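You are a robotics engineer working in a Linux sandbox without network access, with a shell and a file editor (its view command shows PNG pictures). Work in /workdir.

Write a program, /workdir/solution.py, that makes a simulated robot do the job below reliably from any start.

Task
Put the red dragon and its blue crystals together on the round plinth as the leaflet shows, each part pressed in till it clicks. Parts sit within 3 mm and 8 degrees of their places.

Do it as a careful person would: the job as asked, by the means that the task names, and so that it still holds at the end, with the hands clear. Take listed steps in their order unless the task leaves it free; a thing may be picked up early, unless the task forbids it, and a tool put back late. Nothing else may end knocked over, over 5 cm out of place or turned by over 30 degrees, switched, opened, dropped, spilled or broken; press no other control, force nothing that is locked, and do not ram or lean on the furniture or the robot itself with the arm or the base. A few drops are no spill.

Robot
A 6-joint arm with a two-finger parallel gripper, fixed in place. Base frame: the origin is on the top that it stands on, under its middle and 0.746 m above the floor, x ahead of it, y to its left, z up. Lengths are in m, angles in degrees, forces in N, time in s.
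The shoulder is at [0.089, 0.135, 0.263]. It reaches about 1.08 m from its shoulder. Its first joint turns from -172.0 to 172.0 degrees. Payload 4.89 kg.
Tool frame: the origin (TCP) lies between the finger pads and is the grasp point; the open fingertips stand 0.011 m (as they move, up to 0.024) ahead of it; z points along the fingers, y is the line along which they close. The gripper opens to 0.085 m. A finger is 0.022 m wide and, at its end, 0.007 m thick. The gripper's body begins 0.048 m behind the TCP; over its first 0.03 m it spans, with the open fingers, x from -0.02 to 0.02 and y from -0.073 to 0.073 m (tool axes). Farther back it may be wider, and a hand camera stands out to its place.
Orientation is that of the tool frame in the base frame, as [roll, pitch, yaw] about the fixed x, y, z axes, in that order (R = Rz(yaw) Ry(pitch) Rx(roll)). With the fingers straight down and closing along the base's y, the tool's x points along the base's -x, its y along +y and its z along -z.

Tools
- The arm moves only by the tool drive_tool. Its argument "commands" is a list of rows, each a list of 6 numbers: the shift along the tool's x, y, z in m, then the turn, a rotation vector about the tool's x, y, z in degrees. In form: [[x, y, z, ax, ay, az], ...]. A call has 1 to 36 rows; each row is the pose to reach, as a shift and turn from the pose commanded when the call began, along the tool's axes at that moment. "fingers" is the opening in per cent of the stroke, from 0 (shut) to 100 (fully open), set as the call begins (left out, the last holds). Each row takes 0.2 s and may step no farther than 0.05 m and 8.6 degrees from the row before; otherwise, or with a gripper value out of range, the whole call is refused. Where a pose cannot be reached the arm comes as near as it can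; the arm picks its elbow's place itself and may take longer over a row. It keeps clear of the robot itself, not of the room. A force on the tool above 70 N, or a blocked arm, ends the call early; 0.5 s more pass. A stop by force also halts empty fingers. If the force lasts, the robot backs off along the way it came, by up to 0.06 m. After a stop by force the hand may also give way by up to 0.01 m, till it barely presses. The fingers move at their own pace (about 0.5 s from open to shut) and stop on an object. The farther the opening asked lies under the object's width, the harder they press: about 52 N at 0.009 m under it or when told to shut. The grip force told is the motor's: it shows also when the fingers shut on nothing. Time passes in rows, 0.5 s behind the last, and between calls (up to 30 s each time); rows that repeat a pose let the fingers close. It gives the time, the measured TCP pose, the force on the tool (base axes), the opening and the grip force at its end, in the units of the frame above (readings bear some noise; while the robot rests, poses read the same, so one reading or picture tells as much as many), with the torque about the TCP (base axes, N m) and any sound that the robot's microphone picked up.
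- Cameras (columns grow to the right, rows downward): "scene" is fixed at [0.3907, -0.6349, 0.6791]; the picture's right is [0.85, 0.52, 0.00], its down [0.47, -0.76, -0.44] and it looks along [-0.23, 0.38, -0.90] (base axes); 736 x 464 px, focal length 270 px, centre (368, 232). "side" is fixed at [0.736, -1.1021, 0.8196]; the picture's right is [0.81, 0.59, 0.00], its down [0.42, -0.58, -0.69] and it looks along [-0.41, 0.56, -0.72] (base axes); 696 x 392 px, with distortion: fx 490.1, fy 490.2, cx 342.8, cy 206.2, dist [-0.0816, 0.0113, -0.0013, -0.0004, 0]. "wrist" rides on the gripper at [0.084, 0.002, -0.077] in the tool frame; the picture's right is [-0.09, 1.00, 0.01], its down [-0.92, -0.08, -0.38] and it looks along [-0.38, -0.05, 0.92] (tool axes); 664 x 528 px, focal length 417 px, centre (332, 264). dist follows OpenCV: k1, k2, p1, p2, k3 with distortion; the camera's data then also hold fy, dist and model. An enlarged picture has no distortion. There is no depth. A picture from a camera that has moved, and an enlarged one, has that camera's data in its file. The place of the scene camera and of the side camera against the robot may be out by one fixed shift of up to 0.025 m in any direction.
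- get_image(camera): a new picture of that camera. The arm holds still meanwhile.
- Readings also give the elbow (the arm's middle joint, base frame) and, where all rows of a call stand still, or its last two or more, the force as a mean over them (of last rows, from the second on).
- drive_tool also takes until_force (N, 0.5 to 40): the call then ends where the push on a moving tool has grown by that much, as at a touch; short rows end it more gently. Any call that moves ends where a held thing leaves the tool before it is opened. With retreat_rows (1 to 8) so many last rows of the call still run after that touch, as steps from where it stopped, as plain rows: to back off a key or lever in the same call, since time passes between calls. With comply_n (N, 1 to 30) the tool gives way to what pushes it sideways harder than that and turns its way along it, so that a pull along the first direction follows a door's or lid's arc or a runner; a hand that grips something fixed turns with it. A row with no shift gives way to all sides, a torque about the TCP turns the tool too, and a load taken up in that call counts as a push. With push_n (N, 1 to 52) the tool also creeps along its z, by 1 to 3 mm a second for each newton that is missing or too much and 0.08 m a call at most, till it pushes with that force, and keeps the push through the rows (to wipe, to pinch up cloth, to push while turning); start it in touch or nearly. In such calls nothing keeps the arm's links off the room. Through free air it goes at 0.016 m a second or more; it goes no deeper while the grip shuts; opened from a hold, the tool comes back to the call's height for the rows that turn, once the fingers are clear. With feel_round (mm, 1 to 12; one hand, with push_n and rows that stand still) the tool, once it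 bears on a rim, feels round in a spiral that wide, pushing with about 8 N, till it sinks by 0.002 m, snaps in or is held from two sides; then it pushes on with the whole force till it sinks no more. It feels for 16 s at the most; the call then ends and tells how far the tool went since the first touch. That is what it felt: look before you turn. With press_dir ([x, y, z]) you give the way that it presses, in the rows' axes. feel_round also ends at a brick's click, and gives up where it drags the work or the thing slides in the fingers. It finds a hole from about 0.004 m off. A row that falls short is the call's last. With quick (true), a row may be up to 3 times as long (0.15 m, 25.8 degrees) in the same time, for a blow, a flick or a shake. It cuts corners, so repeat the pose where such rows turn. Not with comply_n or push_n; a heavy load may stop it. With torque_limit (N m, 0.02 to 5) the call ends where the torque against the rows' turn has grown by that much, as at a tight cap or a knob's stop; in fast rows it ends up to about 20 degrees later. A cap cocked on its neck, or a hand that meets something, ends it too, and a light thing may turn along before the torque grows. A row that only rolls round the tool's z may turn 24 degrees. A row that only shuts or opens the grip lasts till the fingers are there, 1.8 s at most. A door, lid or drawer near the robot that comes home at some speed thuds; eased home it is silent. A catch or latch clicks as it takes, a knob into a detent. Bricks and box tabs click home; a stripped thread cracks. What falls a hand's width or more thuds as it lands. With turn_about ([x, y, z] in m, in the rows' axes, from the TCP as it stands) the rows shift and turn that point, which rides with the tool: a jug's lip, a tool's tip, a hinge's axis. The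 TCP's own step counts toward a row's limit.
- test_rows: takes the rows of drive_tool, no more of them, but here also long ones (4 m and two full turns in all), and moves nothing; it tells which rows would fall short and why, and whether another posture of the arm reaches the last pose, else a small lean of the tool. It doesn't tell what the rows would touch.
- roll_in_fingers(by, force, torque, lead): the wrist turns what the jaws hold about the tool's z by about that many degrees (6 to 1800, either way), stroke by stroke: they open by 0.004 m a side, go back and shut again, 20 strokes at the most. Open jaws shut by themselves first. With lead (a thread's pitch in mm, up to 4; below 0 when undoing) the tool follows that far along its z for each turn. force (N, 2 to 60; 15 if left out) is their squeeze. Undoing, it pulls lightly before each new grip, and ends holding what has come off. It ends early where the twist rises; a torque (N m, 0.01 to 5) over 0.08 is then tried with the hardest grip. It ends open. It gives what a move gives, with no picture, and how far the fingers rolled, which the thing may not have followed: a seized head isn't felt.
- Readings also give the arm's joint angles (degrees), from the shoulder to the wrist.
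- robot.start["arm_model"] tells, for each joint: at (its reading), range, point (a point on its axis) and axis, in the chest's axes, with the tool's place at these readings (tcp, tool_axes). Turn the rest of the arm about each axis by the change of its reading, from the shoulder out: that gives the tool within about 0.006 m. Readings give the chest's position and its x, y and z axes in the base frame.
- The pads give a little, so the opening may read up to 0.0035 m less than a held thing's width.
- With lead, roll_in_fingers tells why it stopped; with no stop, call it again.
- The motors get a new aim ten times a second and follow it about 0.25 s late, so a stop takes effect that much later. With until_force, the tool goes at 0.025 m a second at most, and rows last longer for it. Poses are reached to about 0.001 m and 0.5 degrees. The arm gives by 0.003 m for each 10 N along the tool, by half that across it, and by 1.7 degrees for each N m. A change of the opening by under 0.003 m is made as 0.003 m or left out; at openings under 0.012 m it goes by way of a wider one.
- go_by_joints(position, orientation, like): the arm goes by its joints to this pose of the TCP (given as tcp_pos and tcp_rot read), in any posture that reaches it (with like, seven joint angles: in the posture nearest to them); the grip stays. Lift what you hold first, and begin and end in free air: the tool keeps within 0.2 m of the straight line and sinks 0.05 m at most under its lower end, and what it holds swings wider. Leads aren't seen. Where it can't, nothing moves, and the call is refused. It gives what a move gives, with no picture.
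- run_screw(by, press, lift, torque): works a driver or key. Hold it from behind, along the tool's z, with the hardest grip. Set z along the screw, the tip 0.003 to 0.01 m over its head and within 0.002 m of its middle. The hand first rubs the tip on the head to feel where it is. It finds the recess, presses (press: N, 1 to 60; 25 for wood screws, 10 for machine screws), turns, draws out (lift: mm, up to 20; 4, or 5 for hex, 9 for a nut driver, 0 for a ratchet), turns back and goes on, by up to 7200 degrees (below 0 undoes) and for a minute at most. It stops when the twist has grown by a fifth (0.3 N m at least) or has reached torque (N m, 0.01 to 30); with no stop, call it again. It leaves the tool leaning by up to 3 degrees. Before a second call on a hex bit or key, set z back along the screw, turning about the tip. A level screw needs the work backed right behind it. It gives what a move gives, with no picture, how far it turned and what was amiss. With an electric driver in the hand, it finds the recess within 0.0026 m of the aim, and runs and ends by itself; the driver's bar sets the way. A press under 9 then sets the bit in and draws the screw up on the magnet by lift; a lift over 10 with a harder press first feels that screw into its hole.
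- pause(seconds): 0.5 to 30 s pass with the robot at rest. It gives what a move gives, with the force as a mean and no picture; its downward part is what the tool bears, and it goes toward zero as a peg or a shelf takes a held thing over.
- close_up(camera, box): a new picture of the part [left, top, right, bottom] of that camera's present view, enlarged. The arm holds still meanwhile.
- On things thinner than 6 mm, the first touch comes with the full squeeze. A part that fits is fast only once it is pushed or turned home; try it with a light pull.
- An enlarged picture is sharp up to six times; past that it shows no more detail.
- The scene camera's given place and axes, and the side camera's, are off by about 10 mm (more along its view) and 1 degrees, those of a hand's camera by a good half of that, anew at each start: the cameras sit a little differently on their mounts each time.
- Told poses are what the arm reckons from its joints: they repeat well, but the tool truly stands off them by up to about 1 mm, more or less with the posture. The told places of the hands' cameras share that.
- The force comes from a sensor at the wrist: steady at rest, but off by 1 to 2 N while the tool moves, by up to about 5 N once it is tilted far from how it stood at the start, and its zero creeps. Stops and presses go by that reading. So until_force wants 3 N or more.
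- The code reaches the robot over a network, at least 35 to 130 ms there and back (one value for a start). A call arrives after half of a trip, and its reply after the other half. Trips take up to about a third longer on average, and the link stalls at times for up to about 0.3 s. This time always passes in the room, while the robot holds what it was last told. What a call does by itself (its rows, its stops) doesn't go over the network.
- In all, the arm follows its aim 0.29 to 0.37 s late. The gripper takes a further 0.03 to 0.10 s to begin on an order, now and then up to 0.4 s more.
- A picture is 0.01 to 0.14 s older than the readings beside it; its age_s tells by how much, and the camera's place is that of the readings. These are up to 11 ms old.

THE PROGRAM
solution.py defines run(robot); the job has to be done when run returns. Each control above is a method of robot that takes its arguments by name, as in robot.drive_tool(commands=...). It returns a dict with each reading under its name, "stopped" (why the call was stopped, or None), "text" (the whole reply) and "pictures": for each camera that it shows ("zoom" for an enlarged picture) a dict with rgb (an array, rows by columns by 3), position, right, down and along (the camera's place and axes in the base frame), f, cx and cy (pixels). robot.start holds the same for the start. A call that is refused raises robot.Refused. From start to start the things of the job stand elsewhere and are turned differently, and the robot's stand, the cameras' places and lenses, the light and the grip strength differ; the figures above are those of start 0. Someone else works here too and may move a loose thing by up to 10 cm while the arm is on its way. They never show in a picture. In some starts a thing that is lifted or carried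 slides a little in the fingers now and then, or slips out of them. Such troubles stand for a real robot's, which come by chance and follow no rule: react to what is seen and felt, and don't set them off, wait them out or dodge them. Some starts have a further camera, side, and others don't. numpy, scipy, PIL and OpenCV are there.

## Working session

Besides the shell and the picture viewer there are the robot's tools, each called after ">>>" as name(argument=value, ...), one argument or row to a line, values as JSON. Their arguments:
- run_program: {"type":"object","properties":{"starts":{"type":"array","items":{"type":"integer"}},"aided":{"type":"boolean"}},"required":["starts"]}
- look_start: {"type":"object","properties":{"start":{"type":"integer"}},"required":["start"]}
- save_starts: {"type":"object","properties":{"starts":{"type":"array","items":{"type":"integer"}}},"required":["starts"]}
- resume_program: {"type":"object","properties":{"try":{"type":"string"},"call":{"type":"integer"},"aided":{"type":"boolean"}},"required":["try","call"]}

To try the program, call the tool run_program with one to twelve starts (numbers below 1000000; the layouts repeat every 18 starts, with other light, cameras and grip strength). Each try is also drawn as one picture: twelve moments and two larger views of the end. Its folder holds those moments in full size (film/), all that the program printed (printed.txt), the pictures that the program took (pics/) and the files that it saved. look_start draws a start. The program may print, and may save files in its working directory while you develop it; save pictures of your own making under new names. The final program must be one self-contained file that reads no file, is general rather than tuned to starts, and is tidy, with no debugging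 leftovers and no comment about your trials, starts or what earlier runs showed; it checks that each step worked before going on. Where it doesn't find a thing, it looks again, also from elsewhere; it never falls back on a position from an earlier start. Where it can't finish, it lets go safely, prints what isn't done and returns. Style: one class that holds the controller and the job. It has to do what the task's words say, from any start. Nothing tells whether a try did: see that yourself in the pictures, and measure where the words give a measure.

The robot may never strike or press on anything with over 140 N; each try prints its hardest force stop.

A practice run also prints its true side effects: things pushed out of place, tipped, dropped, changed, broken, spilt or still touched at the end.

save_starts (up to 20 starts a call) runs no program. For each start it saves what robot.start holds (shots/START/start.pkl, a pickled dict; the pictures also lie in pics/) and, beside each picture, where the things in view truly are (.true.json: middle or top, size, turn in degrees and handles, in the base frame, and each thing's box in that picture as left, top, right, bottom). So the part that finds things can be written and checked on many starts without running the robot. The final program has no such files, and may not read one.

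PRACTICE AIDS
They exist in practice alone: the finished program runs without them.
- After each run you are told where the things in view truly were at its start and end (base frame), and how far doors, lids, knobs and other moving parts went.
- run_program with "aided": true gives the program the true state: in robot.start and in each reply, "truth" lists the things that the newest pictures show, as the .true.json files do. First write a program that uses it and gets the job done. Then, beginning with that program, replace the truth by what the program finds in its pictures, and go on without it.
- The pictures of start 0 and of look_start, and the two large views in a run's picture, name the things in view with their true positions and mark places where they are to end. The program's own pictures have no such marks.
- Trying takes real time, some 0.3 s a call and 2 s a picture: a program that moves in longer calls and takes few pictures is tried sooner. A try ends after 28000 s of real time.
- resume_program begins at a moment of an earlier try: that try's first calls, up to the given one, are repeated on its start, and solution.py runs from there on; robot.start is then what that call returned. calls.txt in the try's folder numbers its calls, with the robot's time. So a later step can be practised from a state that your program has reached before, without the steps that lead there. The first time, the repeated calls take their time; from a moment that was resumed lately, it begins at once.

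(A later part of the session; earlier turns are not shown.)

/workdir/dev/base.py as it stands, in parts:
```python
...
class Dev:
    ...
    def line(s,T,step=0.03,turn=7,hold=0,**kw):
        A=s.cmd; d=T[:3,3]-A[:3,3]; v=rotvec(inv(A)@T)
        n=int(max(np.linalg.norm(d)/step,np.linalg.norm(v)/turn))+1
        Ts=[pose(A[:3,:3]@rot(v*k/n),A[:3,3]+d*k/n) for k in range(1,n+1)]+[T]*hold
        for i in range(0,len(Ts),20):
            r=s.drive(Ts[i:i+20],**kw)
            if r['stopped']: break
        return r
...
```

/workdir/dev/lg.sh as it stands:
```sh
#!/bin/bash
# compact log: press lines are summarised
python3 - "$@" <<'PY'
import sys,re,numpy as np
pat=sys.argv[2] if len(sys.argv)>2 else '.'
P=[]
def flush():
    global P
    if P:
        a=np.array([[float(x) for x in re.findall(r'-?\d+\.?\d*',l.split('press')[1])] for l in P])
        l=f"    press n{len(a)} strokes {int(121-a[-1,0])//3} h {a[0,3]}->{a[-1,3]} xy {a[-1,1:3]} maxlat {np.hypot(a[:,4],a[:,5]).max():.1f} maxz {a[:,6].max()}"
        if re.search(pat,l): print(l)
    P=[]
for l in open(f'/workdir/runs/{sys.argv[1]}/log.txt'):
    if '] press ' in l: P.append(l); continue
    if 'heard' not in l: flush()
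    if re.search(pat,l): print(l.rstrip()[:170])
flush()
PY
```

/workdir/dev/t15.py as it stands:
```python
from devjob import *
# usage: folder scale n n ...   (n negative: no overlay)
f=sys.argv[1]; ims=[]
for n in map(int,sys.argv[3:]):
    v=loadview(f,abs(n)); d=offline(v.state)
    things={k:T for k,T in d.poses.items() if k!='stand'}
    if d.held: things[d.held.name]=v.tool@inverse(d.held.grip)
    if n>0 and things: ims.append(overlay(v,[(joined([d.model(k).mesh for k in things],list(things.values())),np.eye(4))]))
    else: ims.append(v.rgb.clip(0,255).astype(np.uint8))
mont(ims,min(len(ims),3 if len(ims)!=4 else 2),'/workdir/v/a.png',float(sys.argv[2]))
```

View /workdir/v/b.png

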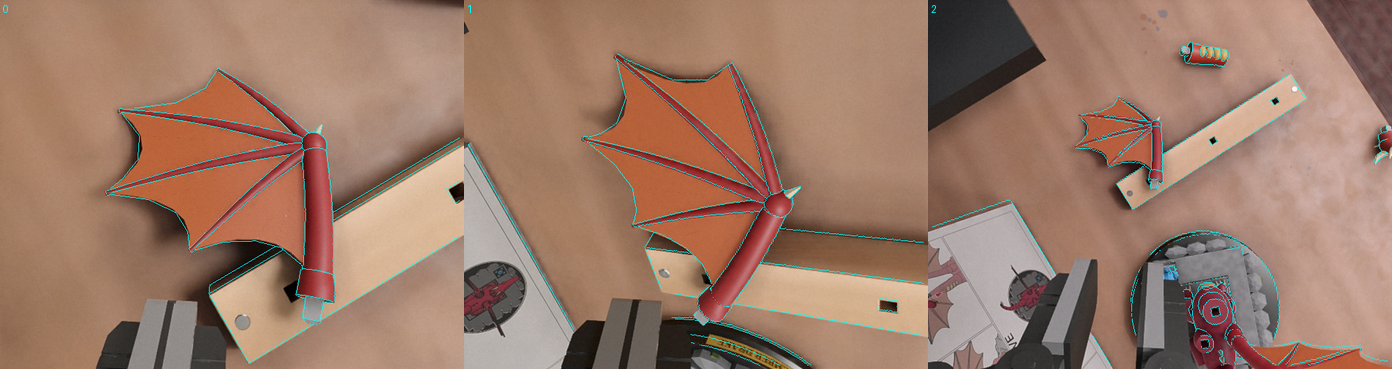

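View /workdir/v/a.png

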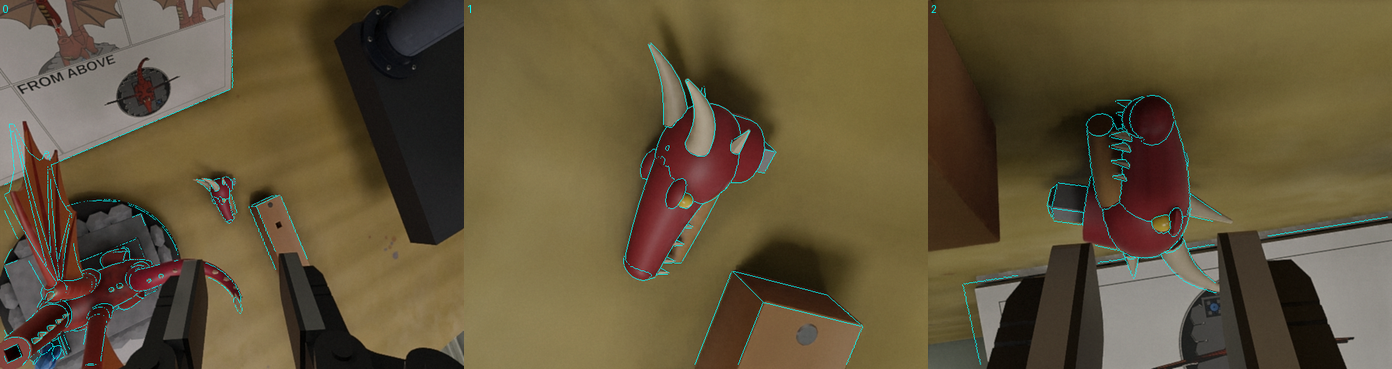

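```bash
cd /workdir && for s in 69 65 55; do echo == $s; sed -n '/checkpoint crystal/,/checkpoint body/p' runs/037_start$s/log.txt | sed -n '/carried to plinth/,$p' | cut -c1-110 | head -32; done
```

```text
== 69
[210s p37] carried to plinth 1.02 up [0. 0. 1.] tilt 0.0
[212s p38] in hand 0.89 [ 0.1 0. -0.1] [-0.1 -0.1 0.1] gap 20.8
[212s p38] aim 0.93 [-0.2 0.3 0. ] 0.0
[216s p38] press 121 [0. 0.2 0.7] [-0.4 -0.2 0.1]
[217s p38] press 121 [-0.1 0.2 0.6] [-0. -0.4 2.4]
[218s p38] press 121 [-0.3 0.1 0.5] [-0.3 0.1 6.9]
[219s p38] press 121 [-0.6 0.1 0.5] [ 2.2 -0.3 10. ]
[220s p38] press 121 [-0.7 0. 0.4] [ 2.3 0.6 14.5]
[221s p38] press 121 [-0.7 0. 0.4] [ 3.1 0.8 17.2]
[222s p38] press 121 [ 0.1 0.1 -0.1] [ 1.4 -2. 19. ]
[223s p38] press 121 [-0.1 0. -0.1] [ 3.6 -0. 21.9]
[223s p38] heard: snap [0.6, 2.0, 26.8]
[224s p38] press 121 [-0.1 0.1 -0.1] [ 2.1 -0.8 26.3]
[224s p38] heard: pop [-1.2, -3.5, 13.4]
[227s p39] in hand 0.89 [-0.1 -0.2 0. ] [-0. 0.2 -0. ] gap 20.8
[227s p39] in hole [0.1 0. 0. ] [ 0.1 0.4 -0.1]
[227s p39] stopped stopped in row 1: the force on the tool passed its limit at 70 N (the readings are from aft
[227s p39] heard: snap [3.6, 14.9, 42.7]
[233s p39] TRUE crystal cluster [ 0.155 -0.669 0.017] -> [ 0.169 -0.551 0.038] -90.0 0
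[236s p41] locate crystal 0.96 [0. 0.452] up [-0. -0. 1.]
[236s p41] plinth after 0.86 [-0.4 0.2 0. ]
[236s p41] SEATED crystal 1 [-0.4 0. 0.1] [ -0. -0. 179.7]
[236s p41] === checkpoint body call 165
== 65
[428s p84] carried to plinth 3.24 up [0. 0. 1.] tilt 75.0
[430s p85] in hand 0.84 [ 0.1 -0.1 0.1] [ 0. -0. -0.] gap 19.5
[430s p85] aim 0.85 [ 0. -0.3 0. ] 0.01
[435s p85] press 121 [-0. -0.1 1.1] [-0.3 0.3 0.7]
[436s p85] press 121 [-0. -0.2 1. ] [-0.5 0.3 6.2]
[436s p85] press 121 [-0.1 -0.2 0.9] [-0.1 0.3 9.8]
[437s p85] press 121 [ 0. -0.1 0.1] [ 0.3 0.2 11. ]
[437s p85] heard: snap [-0.5, 2.1, 16.0]
[438s p85] press 121 [ 0.1 -0.1 0.1] [ 0.8 1.7 16.1]
[438s p85] heard: pop [-1.2, 4.0, 6.9]
[441s p86] in hand 0.85 [-0.3 0.2 0. ] [0.2 0.2 0.4] gap 19.5
[441s p86] in hole [-0.4 0.1 0.2] [0.3 0.2 0.6]
[441s p86] heard: snap [-1.2, 3.8, -0.2]
[448s p86] TRUE crystal cluster [-0.036 0.286 0.001] -> [0.102 0.566 0.034] 52.0 0
[452s p88] locate crystal 0.96 [0.001 0.501] up [-0. -0. 1.]
[452s p88] plinth after 0.73 [ 0.3 0. -0. ]
[452s p88] SEATED crystal 1 [ 0.2 0.1 -0.1] [ 0.1 0.1 -179.9]
[452s p88] === checkpoint body call 293
== 55
[158s p32] carried to plinth 2.29 up [0. 0. 1.] tilt 74.0
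[159s p33] in hand 0.95 [ 0.1 -0. -0.2] [-0. -0.3 0. ] gap 19.1
[159s p33] aim 1.0 [ 0.1 -1. -0.2] 0.09
[163s p33] press 121 [ 0.3 -0.3 4.6] [ 0.7 -3.6 6.1]
[164s p33] press 118 [-0.1 -0.2 5.5] [ 0.1 -2.1 -0.2]
[165s p33] press 118 [ 0.1 -0.5 4.5] [ 0.8 -0.4 1.6]
[166s p33] press 118 [ 0.3 -0.9 3.9] [-1.9 0.4 -0.2]
[167s p33] press 118 [ 0.2 -0.7 3.9] [ 9.5 -3.2 28.7]
[168s p33] press 115 [-0.1 -1.5 3.6] [ 0.9 0.8 -1.2]
[169s p33] press 115 [ 0.6 -0.5 5.3] [1.7 0.5 6.6]
[170s p33] press 112 [ 0.8 -2.7 3.3] [2.5 5.2 2.9]
[171s p33] press 112 [ 1.5 -2.5 2.4] [ 4.2 13. 16.4]
[172s p33] press 112 [ 3.7 -1.6 6.1] [ 2. 0. 13.5]
[172s p33] stopped stopped in row 1: the force on the tool passed its limit at 71 N (the readings are from aft
[177s p34] in hand 0.91 [0.2 2.8 2.4] [12.4 -0.6 0.3] gap 19.1
[183s p34] carried to plinth 2.28 up [0. 0. 1.] tilt 62.0
[185s p35] in hand 0.95 [ 0.1 -0.1 0.2] [ 0.1 0. -0.2] gap 19.1
[185s p35] aim 0.97 [ 1.8 0.7 -0.4] 0.07
[189s p35] press 121 [ 0. -0.8 0.9] [-0.6 0.2 0. ]
[190s p35] press 121 [-0.1 -0.9 0.8] [0.5 0.5 2.2]
[191s p35] press 121 [-0.2 -1. 0.8] [-0.3 0.1 7.6]
[192s p35] press 121 [-0.1 -1. 0.7] [ 0.2 0.8 10.6]
[193s p35] press 121 [-0.5 -0.8 0.5] [ 1.1 -0.1 16.1]
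[193s p35] heard: snap [-3.8, 0.7, 18.9]
[194s p35] press 121 [-0.3 -0.6 -0.2] [ 2.4 2.8 17.5]
[202s p35] TRUE crystal cluster [ 0.411 -0.247 0.01 ] -> [ 0.569 -0.328 0.042] 14.0 0
[205s p37] locate crystal 0.98 [0. 0.18] up [ 0. -0. 1.]
[205s p37] plinth after 0.89 [ 2.4 0.8 -0.2]
[205s p37] SEATED crystal 1 [-0.3 0. -0.8] [-0. -0. 0.1]
[205s p37] === checkpoint body call 148
```

```bash
cd /workdir/dev && python3 t15.py 037_start69 0.8 -38 39 -41; grep -n "" ../runs/037_start69/calls.txt | sed -n '148,160p' | cut -c1-260
```

```text
148:148 220.1 s drive_tool
149:149 221.0 s drive_tool
150:150 221.9 s drive_tool
151:151 222.8 s drive_tool
152:152 223.7 s drive_tool
153:153 224.6 s drive_tool
154:154 225.5 s drive_tool
155:155 226.4 s drive_tool
156:156 227.3 s drive_tool
157:157 227.3 s close_up
158:158 228.2 s drive_tool
159:159 229.9 s drive_tool
160:160 231.7 s drive_tool
```

View /workdir/v/a.png

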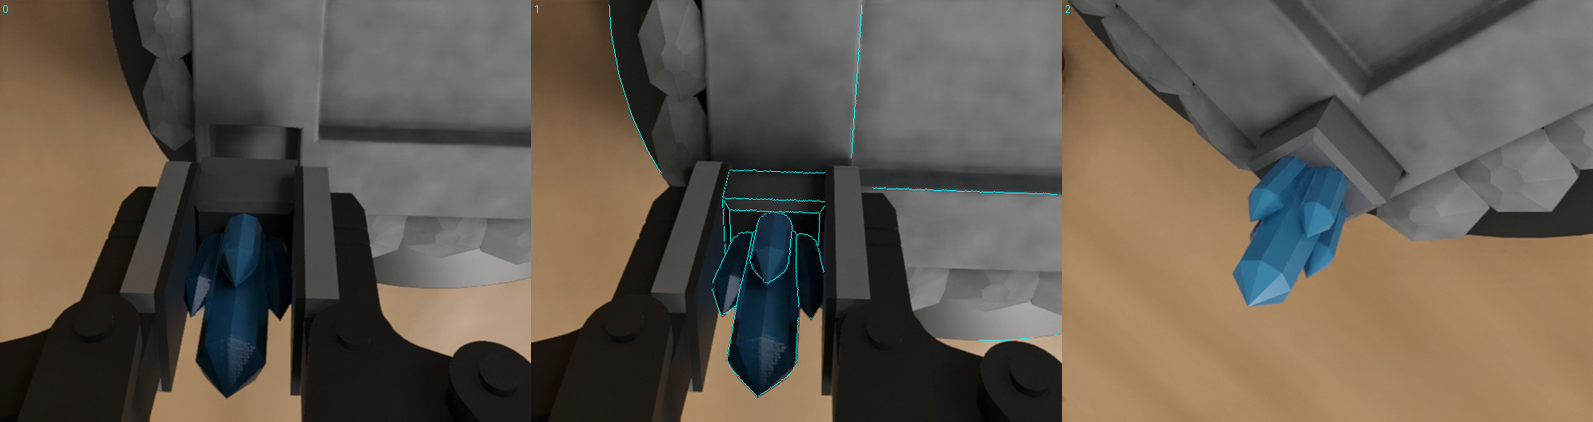

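```bash
cd /workdir && grep -h "\] plinth [0-9]" runs/037_*/log.txt | cut -c1-130; for s in 54 55 56 57 58 62 64 65 66 67 68 69; do echo -n "$s: "; grep -h "plinth check" runs/037_start$s/log.txt | awk '{printf "%s ",$5}'; echo; done;  dev/lg.sh 037_start57 | sed -n '/checkpoint left/,/checkpoint neck/p' | cut -c1-100 | head -48
```

```text
[48s p12] plinth 7 0.85 [ 0.151 -0.536 -0.006] 1.0 0.02 [ 4.358 1.317 8.051 -0.431 0.183 0.002]
[47s p13] plinth 8 0.82 [ 0.529 -0.372 0.001] 0.9 0.03 [ 4.775 -4.256 10.206 0.194 0.01 -0.605]
[43s p11] plinth 6 0.88 [ 0.483 -0.227 -0.001] 0.93 0.02 [ 0.655 -3.18 -3.375 0.104 -0.745 0.286]
[49s p13] plinth 8 0.9 [ 0.553 0.218 -0.007] 0.91 0.02 [ 5.65 -0.176 -4.279 0.417 -0.06 -0.541]
[40s p10] plinth 5 0.84 [ 0.051 -0.566 -0.004] 0.92 0.02 [-2.505 -0.68 -1.329 0.047 -0.113 -0.074]
[40s p10] plinth 5 0.86 [ 0.05 -0.568 -0.008] 1.02 0.02 [ 3.463 0.781 10.61 -0.114 0.124 0.409]
[49s p13] plinth 8 0.84 [ 0.292 -0.555 -0.006] 0.96 0.02 [ 1.471 -2.436 8.62 -0.237 -0.907 -0.194]
[50s p13] plinth 8 0.85 [ 0.043 0.568 -0.008] 0.92 0.02 [ 3.241 -1.96 -5.184 0.246 0.569 0.341]
[177s p39] plinth 8 0.86 [ 0.043 0.568 -0.008] 0.92 0.02 [ 3.367 -1.774 -4.946 0.327 0.554 0.327]
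[304s p65] plinth 8 0.84 [ 0.043 0.568 -0.008] 0.92 0.02 [ 3.286 -2.111 -4.977 0.245 0.546 0.329]
[47s p13] plinth 8 0.83 [ 0.299 -0.49 -0.002] 1.0 0.02 [ 6.235 -0.91 -10.116 -0.031 -0.364 0.367]
[48s p13] plinth 8 0.85 [ 0.238 -0.605 -0.003] 1.02 0.02 [ 3.157 -3.235 -3.546 -0.037 -0.122 0.066]
[45s p12] plinth 7 0.85 [ 0.207 -0.55 -0.003] 0.94 0.02 [7.218 0.649 3.702 0.426 0.064 0.113]
[46s p12] plinth 7 0.87 [ 0.22 -0.514 -0.008] 0.99 0.02 [ 4.412 0.041 -1.152 0.027 0.217 -0.016]
54: 0.91 0.79 0.74 0.78 0.73 0.73 0.73 0.65 0.75 
55: 0.9 0.82 0.8 0.76 0.76 0.83 0.76 
56: 0.89 0.88 0.86 0.87 0.79 0.73 0.83 0.8 0.75 0.76 0.75 0.7 0.82 
57: 0.93 0.93 0.88 0.94 0.93 0.8 0.82 0.81 0.73 0.81 0.81 0.79 0.77 0.8 0.72 
58: 0.88 0.84 0.81 0.74 0.71 0.77 0.81 0.65 0.76 
62: 0.95 0.82 0.75 0.82 0.8 0.65 0.46 0.52 0.71 0.75 0.47 0.46 0.53 0.46 0.63 0.49 0.67 0.5 
64: 0.91 0.9 0.96 0.91 0.83 0.71 0.8 0.86 0.8 
65: 0.87 0.84 0.85 0.78 0.77 0.8 0.81 
66: 0.81 0.93 0.76 0.82 0.8 0.81 0.8 0.81 0.8 0.79 0.81 0.82 0.82 0.78 0.8 0.8 0.78 0.8 
67: 0.92 0.93 0.88 0.85 0.85 0.8 0.75 0.71 0.67 0.66 0.8 0.67 0.82 
68: 0.93 0.88 0.88 0.83 0.72 0.57 0.67 0.63 0.66 0.57 0.68 0.77 0.81 
69: 0.88 0.9 0.83 0.89 0.79 0.82 0.71 0.6 0.77 0.74 0.73 
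[669s p100] === checkpoint left wing call 470
[673s p101] plinth check 0.73 doubted []
[681s p103] locate left wing 0.82 [0.001 0.096] up [-0.04 -0.01 1. ]
[681s p103] plan left wing 0.42 ['plinth'] () False
[692s p103] grasp 0 z [ 0.26 0. -0.97] tilt 13.0
[692s p104] pregrasp 0.8 [0. 0.1 0.2]
[696s p104] gripped 12.2 11.87 [3.5 0.9 0.3]
[698s p105] in hand 0.62 [0. 2.9 0.4] [ 1.9 -0.4 0.5] gap 12.2
[705s p105] carried to plinth 0.1 up [0. 0. 1.] tilt 15.0
[706s p106] in hand 0.84 [ 3.4 -2.3 -3.3] [-2.5 -4. -0.7] gap 12.2
[706s p106] aim 0.73 [ 0. -0.2 -0.1] -0.01
[708s p107] in hand 0.82 [0.1 0.1 0. ] [ 0.2 -0.2 -0. ] gap 12.2
[711s p107] carried to plinth 0.09 up [0. 0. 1.] tilt 10.0
[712s p108] in hand 0.84 [ 0.2 -0.3 0. ] [ 0.1 0. -0. ] gap 12.2
[712s p108] aim 0.72 [ 0.2 -0. -0.1] -0.02
    press n43 strokes 40 h 6.1->5.6 xy [ 3.6 -1.5] maxlat 5.7 maxz 12.0
[774s p109] in hand 0.82 [-0.5 0.5 -0.1] [0.7 1.3 0.1] gap 12.2
[783s p109] carried to right rack 4.27 up [0. 0. 1.] tilt 11.0
[784s p110] in hand 0.83 [-1. 0.3 0.3] [ 0.1 2.1 -0.1] gap 12.2
[784s p110] aim 0.98 [-0.2 -0. -0.1] 0.0
    press n44 strokes 40 h 6.7->6.7 xy [0.9 1.3] maxlat 3.5 maxz 9.2
[847s p111] in hand 0.78 [-0.3 0.2 0.3] [0.3 0.8 0.2] gap 12.2
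[854s p111] carried to right rack 4.28 up [0. 0. 1.] tilt 15.0
[855s p112] in hand 0.82 [-0.2 0. 0.4] [0. 0.4 0.1] gap 12.2
[855s p112] aim 0.93 [ 0.4 -0.1 -0.5] -0.05
    press n47 strokes 40 h 8.0->7.7 xy [2.2 0.7] maxlat 3.8 maxz 7.4
[920s p113] in hand 0.84 [-0.3 -0. 0.2] [0. 0.6 0.3] gap 12.2
[925s p113] carried to right rack 4.3 up [0. 0. 1.] tilt 15.0
[926s p114] in hand 0.89 [ 0.3 -0. 0.1] [ 0.1 -0.6 -0. ] gap 12.2
[926s p114] aim 0.94 [-0. 0.5 -0. ] 0.0
    press n53 strokes 40 h 7.4->7.5 xy [ 1.3 -0.9] maxlat 4.3 maxz 6.9
[995s p115] in hand 0.88 [-0.8 0. 0.2] [-0. 1.5 0.3] gap 12.2
[1004s p115] carried to left rack 4.61 up [0. 0. 1.] tilt 16.0
[1005s p116] in hand 0.83 [-0.1 -0. 0.4] [ 0. 0.1 -0. ] gap 12.2
[1005s p116] aim 0.94 [ 0.2 -0. -0.3] 0.01
    press n58 strokes 40 h 8.2->7.9 xy [1.8 0.5] maxlat 4.1 maxz 8.1
[1079s p117] in hand 0.74 [-0.3 0.7 0.3] [0.4 0.6 0.3] gap 12.2
[1083s p117] carried to left rack 4.64 up [0. 0. 1.] tilt 17.0
[1084s p118] in hand 0.78 [ 0.1 -0.4 0.6] [-0.3 -0. -0. ] gap 12.2
[1084s p118] aim 0.9 [0.3 0.3 0.1] -0.01
    press n62 strokes 40 h 8.6->8.2 xy [1.5 1.2] maxlat 3.1 maxz 7.5
[1171s p118] SETBACK the left wing didn't go into its hole
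[1174s p118] TRUE dragon wing [0.611 0.206 0.119] -> [0.329 0.193 0.008] 167.0 87
[1174s p119] plinth check 0.81 doubted []
[1182s p121] locate left wing 0.3 [ 0.067 40.355] up [0.51 0.16 0.85]
[1199s p125] try left wing 0.8 [0.35 0.201 0.025] 195 0.06 0.07
[1207s p127] locate left wing 0.79 [0. 0.42] up [-0.42 0.9 0.06]
[1207s p127] plan left wing 17.23 ['left rack', 'plinth'] () False
```

```bash
cd /workdir && dev/lg.sh 037_start62 | sed -n '/checkpoint neck/,/checkpoint head/p' | cut -c1-100 | grep -v carried | head -44
```

```text
[855s p116] === checkpoint neck call 613
[866s p119] locate neck 0.89 [0. 2.051] up [-0.99 -0.07 -0.08]
[866s p119] plan neck 13.08 ['right rack', 'plinth'] () False
[880s p119] grasp 3 z [ 0.5 0.25 -0.83] tilt 64.0
[880s p120] pregrasp 0.9 [-0. 0.2 -0.3]
[884s p120] gripped 21.6 20.62 [ 0.4 -1.3 0.6]
[887s p121] in hand 0.8 [-0.2 2.1 -0.1] [ 3.2 -0. 2.6] gap 21.6
[900s p122] in hand 0.81 [ 0.2 0.1 -0.4] [-0.1 -0.3 0.7] gap 21.6
[900s p122] aim 0.72 [ 0.8 0.3 -0.5] 0.17
    press n49 strokes 40 h 9.8->9.8 xy [-0.6 -0.5] maxlat 6.3 maxz 7.8
[970s p123] in hand 0.89 [ 0.5 -0. 0.3] [-0.2 -1.1 0.4] gap 21.6
[978s p124] in hand 0.83 [-0. 0. -0.4] [ 0.1 -0. 0.1] gap 21.6
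[978s p124] aim 0.7 [0.3 0.2 0.1] 0.0
    press n53 strokes 40 h 9.5->9.4 xy [-0.  -0.1] maxlat 6.7 maxz 7.5
[1051s p125] in hand 0.83 [0.2 0. 0.2] [-0.1 -0.4 -0. ] gap 21.6
[1062s p126] in hand 0.81 [-0.1 0.4 -0.5] [0.3 0.2 0.5] gap 21.6
[1062s p126] aim 0.91 [-0.5 0.2 -0.6] 0.03
    press n55 strokes 40 h 9.5->9.4 xy [1.  0.3] maxlat 7.5 maxz 8.6
[1137s p127] in hand 0.82 [-1.4 -0.2 0.1] [-0. 3.1 0.8] gap 21.6
[1152s p128] in hand 0.85 [-0. -0.3 -0.1] [-0. 0.2 0.1] gap 21.6
[1152s p128] aim 0.9 [0.8 0.4 0.2] 0.2
    press n54 strokes 40 h 9.4->9.6 xy [0.2 1.1] maxlat 8.7 maxz 9.0
[1225s p129] in hand 0.85 [-0.1 0.4 0. ] [-0. 0.6 0.8] gap 21.6
[1239s p130] in hand 0.78 [ 0. -0. -0.1] [ 0.1 -0.1 0.1] gap 21.6
[1239s p130] aim 0.87 [-0.7 0.3 -0.2] 0.03
    press n60 strokes 40 h 9.8->10.1 xy [-0.5  0.5] maxlat 6.6 maxz 8.8
[1318s p131] in hand 0.82 [-0. -0.2 -0.1] [-0.2 -0.1 0.1] gap 21.3
[1324s p132] in hand 0.81 [-0.3 0.3 0.2] [ 0.1 -0.1 0.9] gap 21.3
[1324s p132] aim 0.97 [-1.2 0.1 -0.3] 0.02
    press n57 strokes 40 h 10.9->10.8 xy [0.5 0.8] maxlat 7.1 maxz 7.9
[1400s p133] in hand 0.85 [-0.6 -0.1 0.1] [-0. 1.7 0.2] gap 21.3
[1411s p134] in hand 0.85 [ 0.5 -0.2 -0.2] [-0.2 -0.3 -1. ] gap 21.3
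[1411s p134] aim 0.61 [0.6 0. 0.2] 0.0
    press n15 strokes 1 h 9.8->0.5 xy [-0.4 -0. ] maxlat 2.9 maxz 11.3
[1429s p135] in hand 0.8 [-0.2 -0.1 0.2] [0.1 0.2 0.8] gap 21.3
[1429s p135] in hole [-0.7 -0. 0.7] [ 0.2 -0. 0.9]
[1436s p135] TRUE dragon neck [ 0.28 -0.269 0.002] -> [ 0.253 -0.348 0.035] 1.0 0
[1436s p136] plinth check 0.75 doubted []
[1442s p138] locate neck 0.94 [0. 2.064] up [-0. 0. 1.]
[1442s p138] plan neck 0.85 ['plinth'] () False
[1450s p138] grasp 0 z [ 0. 0.5 -0.87] tilt 30.0
[1450s p139] pregrasp 0.93 [-0.3 -0.3 0.1]
[1454s p139] gripped 20.4 19.8 [ 0. -0.7 1. ]
[1458s p140] in hand 0.87 [-0.2 -0.2 0.3] [-0.3 0.8 0.3] gap 20.4
```

```bash
cd /workdir && cat > dev/pr.py <<'EOF'
import sys,re,numpy as np,cv2
# plots of press traces: run:picture ...
ims=[]
for a in sys.argv[1:]:
    r,p=a.split(':'); A=np.array([[float(x) for x in re.findall(r'-?\d+\.?\d*',l.split('press')[1])] for l in open(f'/workdir/runs/{r[:3]}_start{r[4:]}/log.txt') if f' p{p}] press' in l])
    im=np.full((300,620,3),255,np.uint8)
    for k in range(-4,5): cv2.line(im,(150+35*k,0),(150+35*k,300),(220,)*3); cv2.line(im,(0,150+35*k),(300,150+35*k),(220,)*3)
    P=(150+A[:,1:3]*[35,-35]).astype(int)
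    for i in range(len(P)):
        if i: cv2.line(im,tuple(P[i-1]),tuple(P[i]),(0,0,0))
        cv2.line(im,tuple(P[i]),tuple((P[i]+A[i,4:6]*[4,-4]).astype(int)),(0,0,255))
    cv2.circle(im,tuple(P[-1]),4,(0,160,0),2)
    for k in range(0,13,2): cv2.line(im,(320,280-22*k),(620,280-22*k),(220,)*3); cv2.putText(im,str(k),(302,284-22*k),0,.35,(0,0,0))
    x=320+np.arange(len(A))*300//len(A)
    for v,c in ((A[:,3],(0,0,0)),(A[:,6],(255,0,0)),(np.hypot(A[:,4],A[:,5]),(0,0,255))): cv2.polylines(im,[np.c_[x,280-22*v].astype(np.int32)],False,c)
    cv2.putText(im,a,(4,14),0,.5,(0,0,0)); ims.append(im)
if len(ims)%2: ims.append(ims[0]*0)
cv2.imwrite('/workdir/v/a.png',np.vstack([np.hstack(ims[i:i+2]) for i in range(0,len(ims),2)]))
EOF
for s in 54 55 56 57 62 65; do echo -n "$s: "; grep -h "\] press" runs/037_start$s/log.txt | awk '{print $2}' | uniq -c | awk '$1>18{printf "%s(%s) ",$2,$1}'; echo; done; dev/lg.sh 037_start65 | sed -n '1,/checkpoint crystal/p' | cut -c1-120 | head -22
```

```text
54: p54](41) 
55: p84](19) p98](21) p113](27) 
56: p76](20) p107](19) p124](24) p133](25) 
57: p108](43) p110](44) p112](47) p114](53) p116](58) p118](62) p145](20) p167](42) 
62: p107](19) p122](49) p124](53) p126](55) p128](54) p130](60) p132](57) 
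65: p177](40) 
[7s p1] plinth spot [0.052 0.57 0.015] [0.048 0.562 0.015] 0.22
[24s p5] leaflet 0.82 [0.439 0.559 0.001] 1.03
[50s p13] plinth 8 0.85 [ 0.043 0.568 -0.008] 0.92 0.02 [ 3.241 -1.96 -5.184 0.246 0.569 0.341]
[50s p13] leaflet 0.84 [ 0.451 0.561 -0.007] 1.08
[64s p15] try body 0.82 [0.08 0.897 0.022] 529 0.05 0.07
[76s p17] try right wing 0.84 0.86 [0.194 0.815 0.054] (np.float64(0.02351455298119825), np.float64(3.079320736565461))
[76s p17] try left wing 0.31 0.13 [0.194 0.815 0.054] (np.float64(0.027290840013937175), np.float64(7.663234843062398))
[86s p19] try left wing 0.84 0.87 [0.191 0.371 0.053] (np.float64(0.023400025890709452), np.float64(2.925407100369345))
[96s p21] try neck 0.26 [0.263 0.438 0.005] 95 0.02 0.02
[96s p21] try head 0.83 [0.263 0.438 0.005] 95 0.02 0.02
[108s p23] try neck 0.88 [0.13 0.353 0.012] 133 0.03 0.04
[117s p25] try tail 0.84 [0.042 0.82 0.016] 130 0.03 0.05
[123s p26] stopped t: 126.3 tcp_pos: [-0.0687, 0.2666, 0.1449] tcp_rot: [-162.8, -1.6, -96.6] wrist_force: [0.2, 0.6, -0
[127s p26] SETBACK the arm was stopped on its way
[127s p26] stopped t: 128.3 tcp_pos: [-0.0655, 0.2713, 0.1528] tcp_rot: [-163.7, -2.1, -101.9] wrist_force: [-0.6, 0.4, 
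[135s p27] plinth spot [0.052 0.57 0.015] [0.04 0.566 0.015] 0.23
[152s p31] leaflet 0.82 [0.442 0.56 0. ] 1.06
[177s p39] plinth 8 0.86 [ 0.043 0.568 -0.008] 0.92 0.02 [ 3.367 -1.774 -4.946 0.327 0.554 0.327]
[177s p39] leaflet 0.8 [ 0.451 0.56 -0.007] 1.09
[191s p41] try body 0.81 [0.078 0.897 0.022] 532 0.05 0.07
[200s p43] try right wing 0.83 0.87 [0.194 0.813 0.053] (np.float64(0.023464338516500326), np.float64(3.042838704328657)
[200s p43] try left wing 0.63 0.26 [0.194 0.813 0.053] (np.float64(0.02347697019665605), np.float64(13.837231402060965))
```

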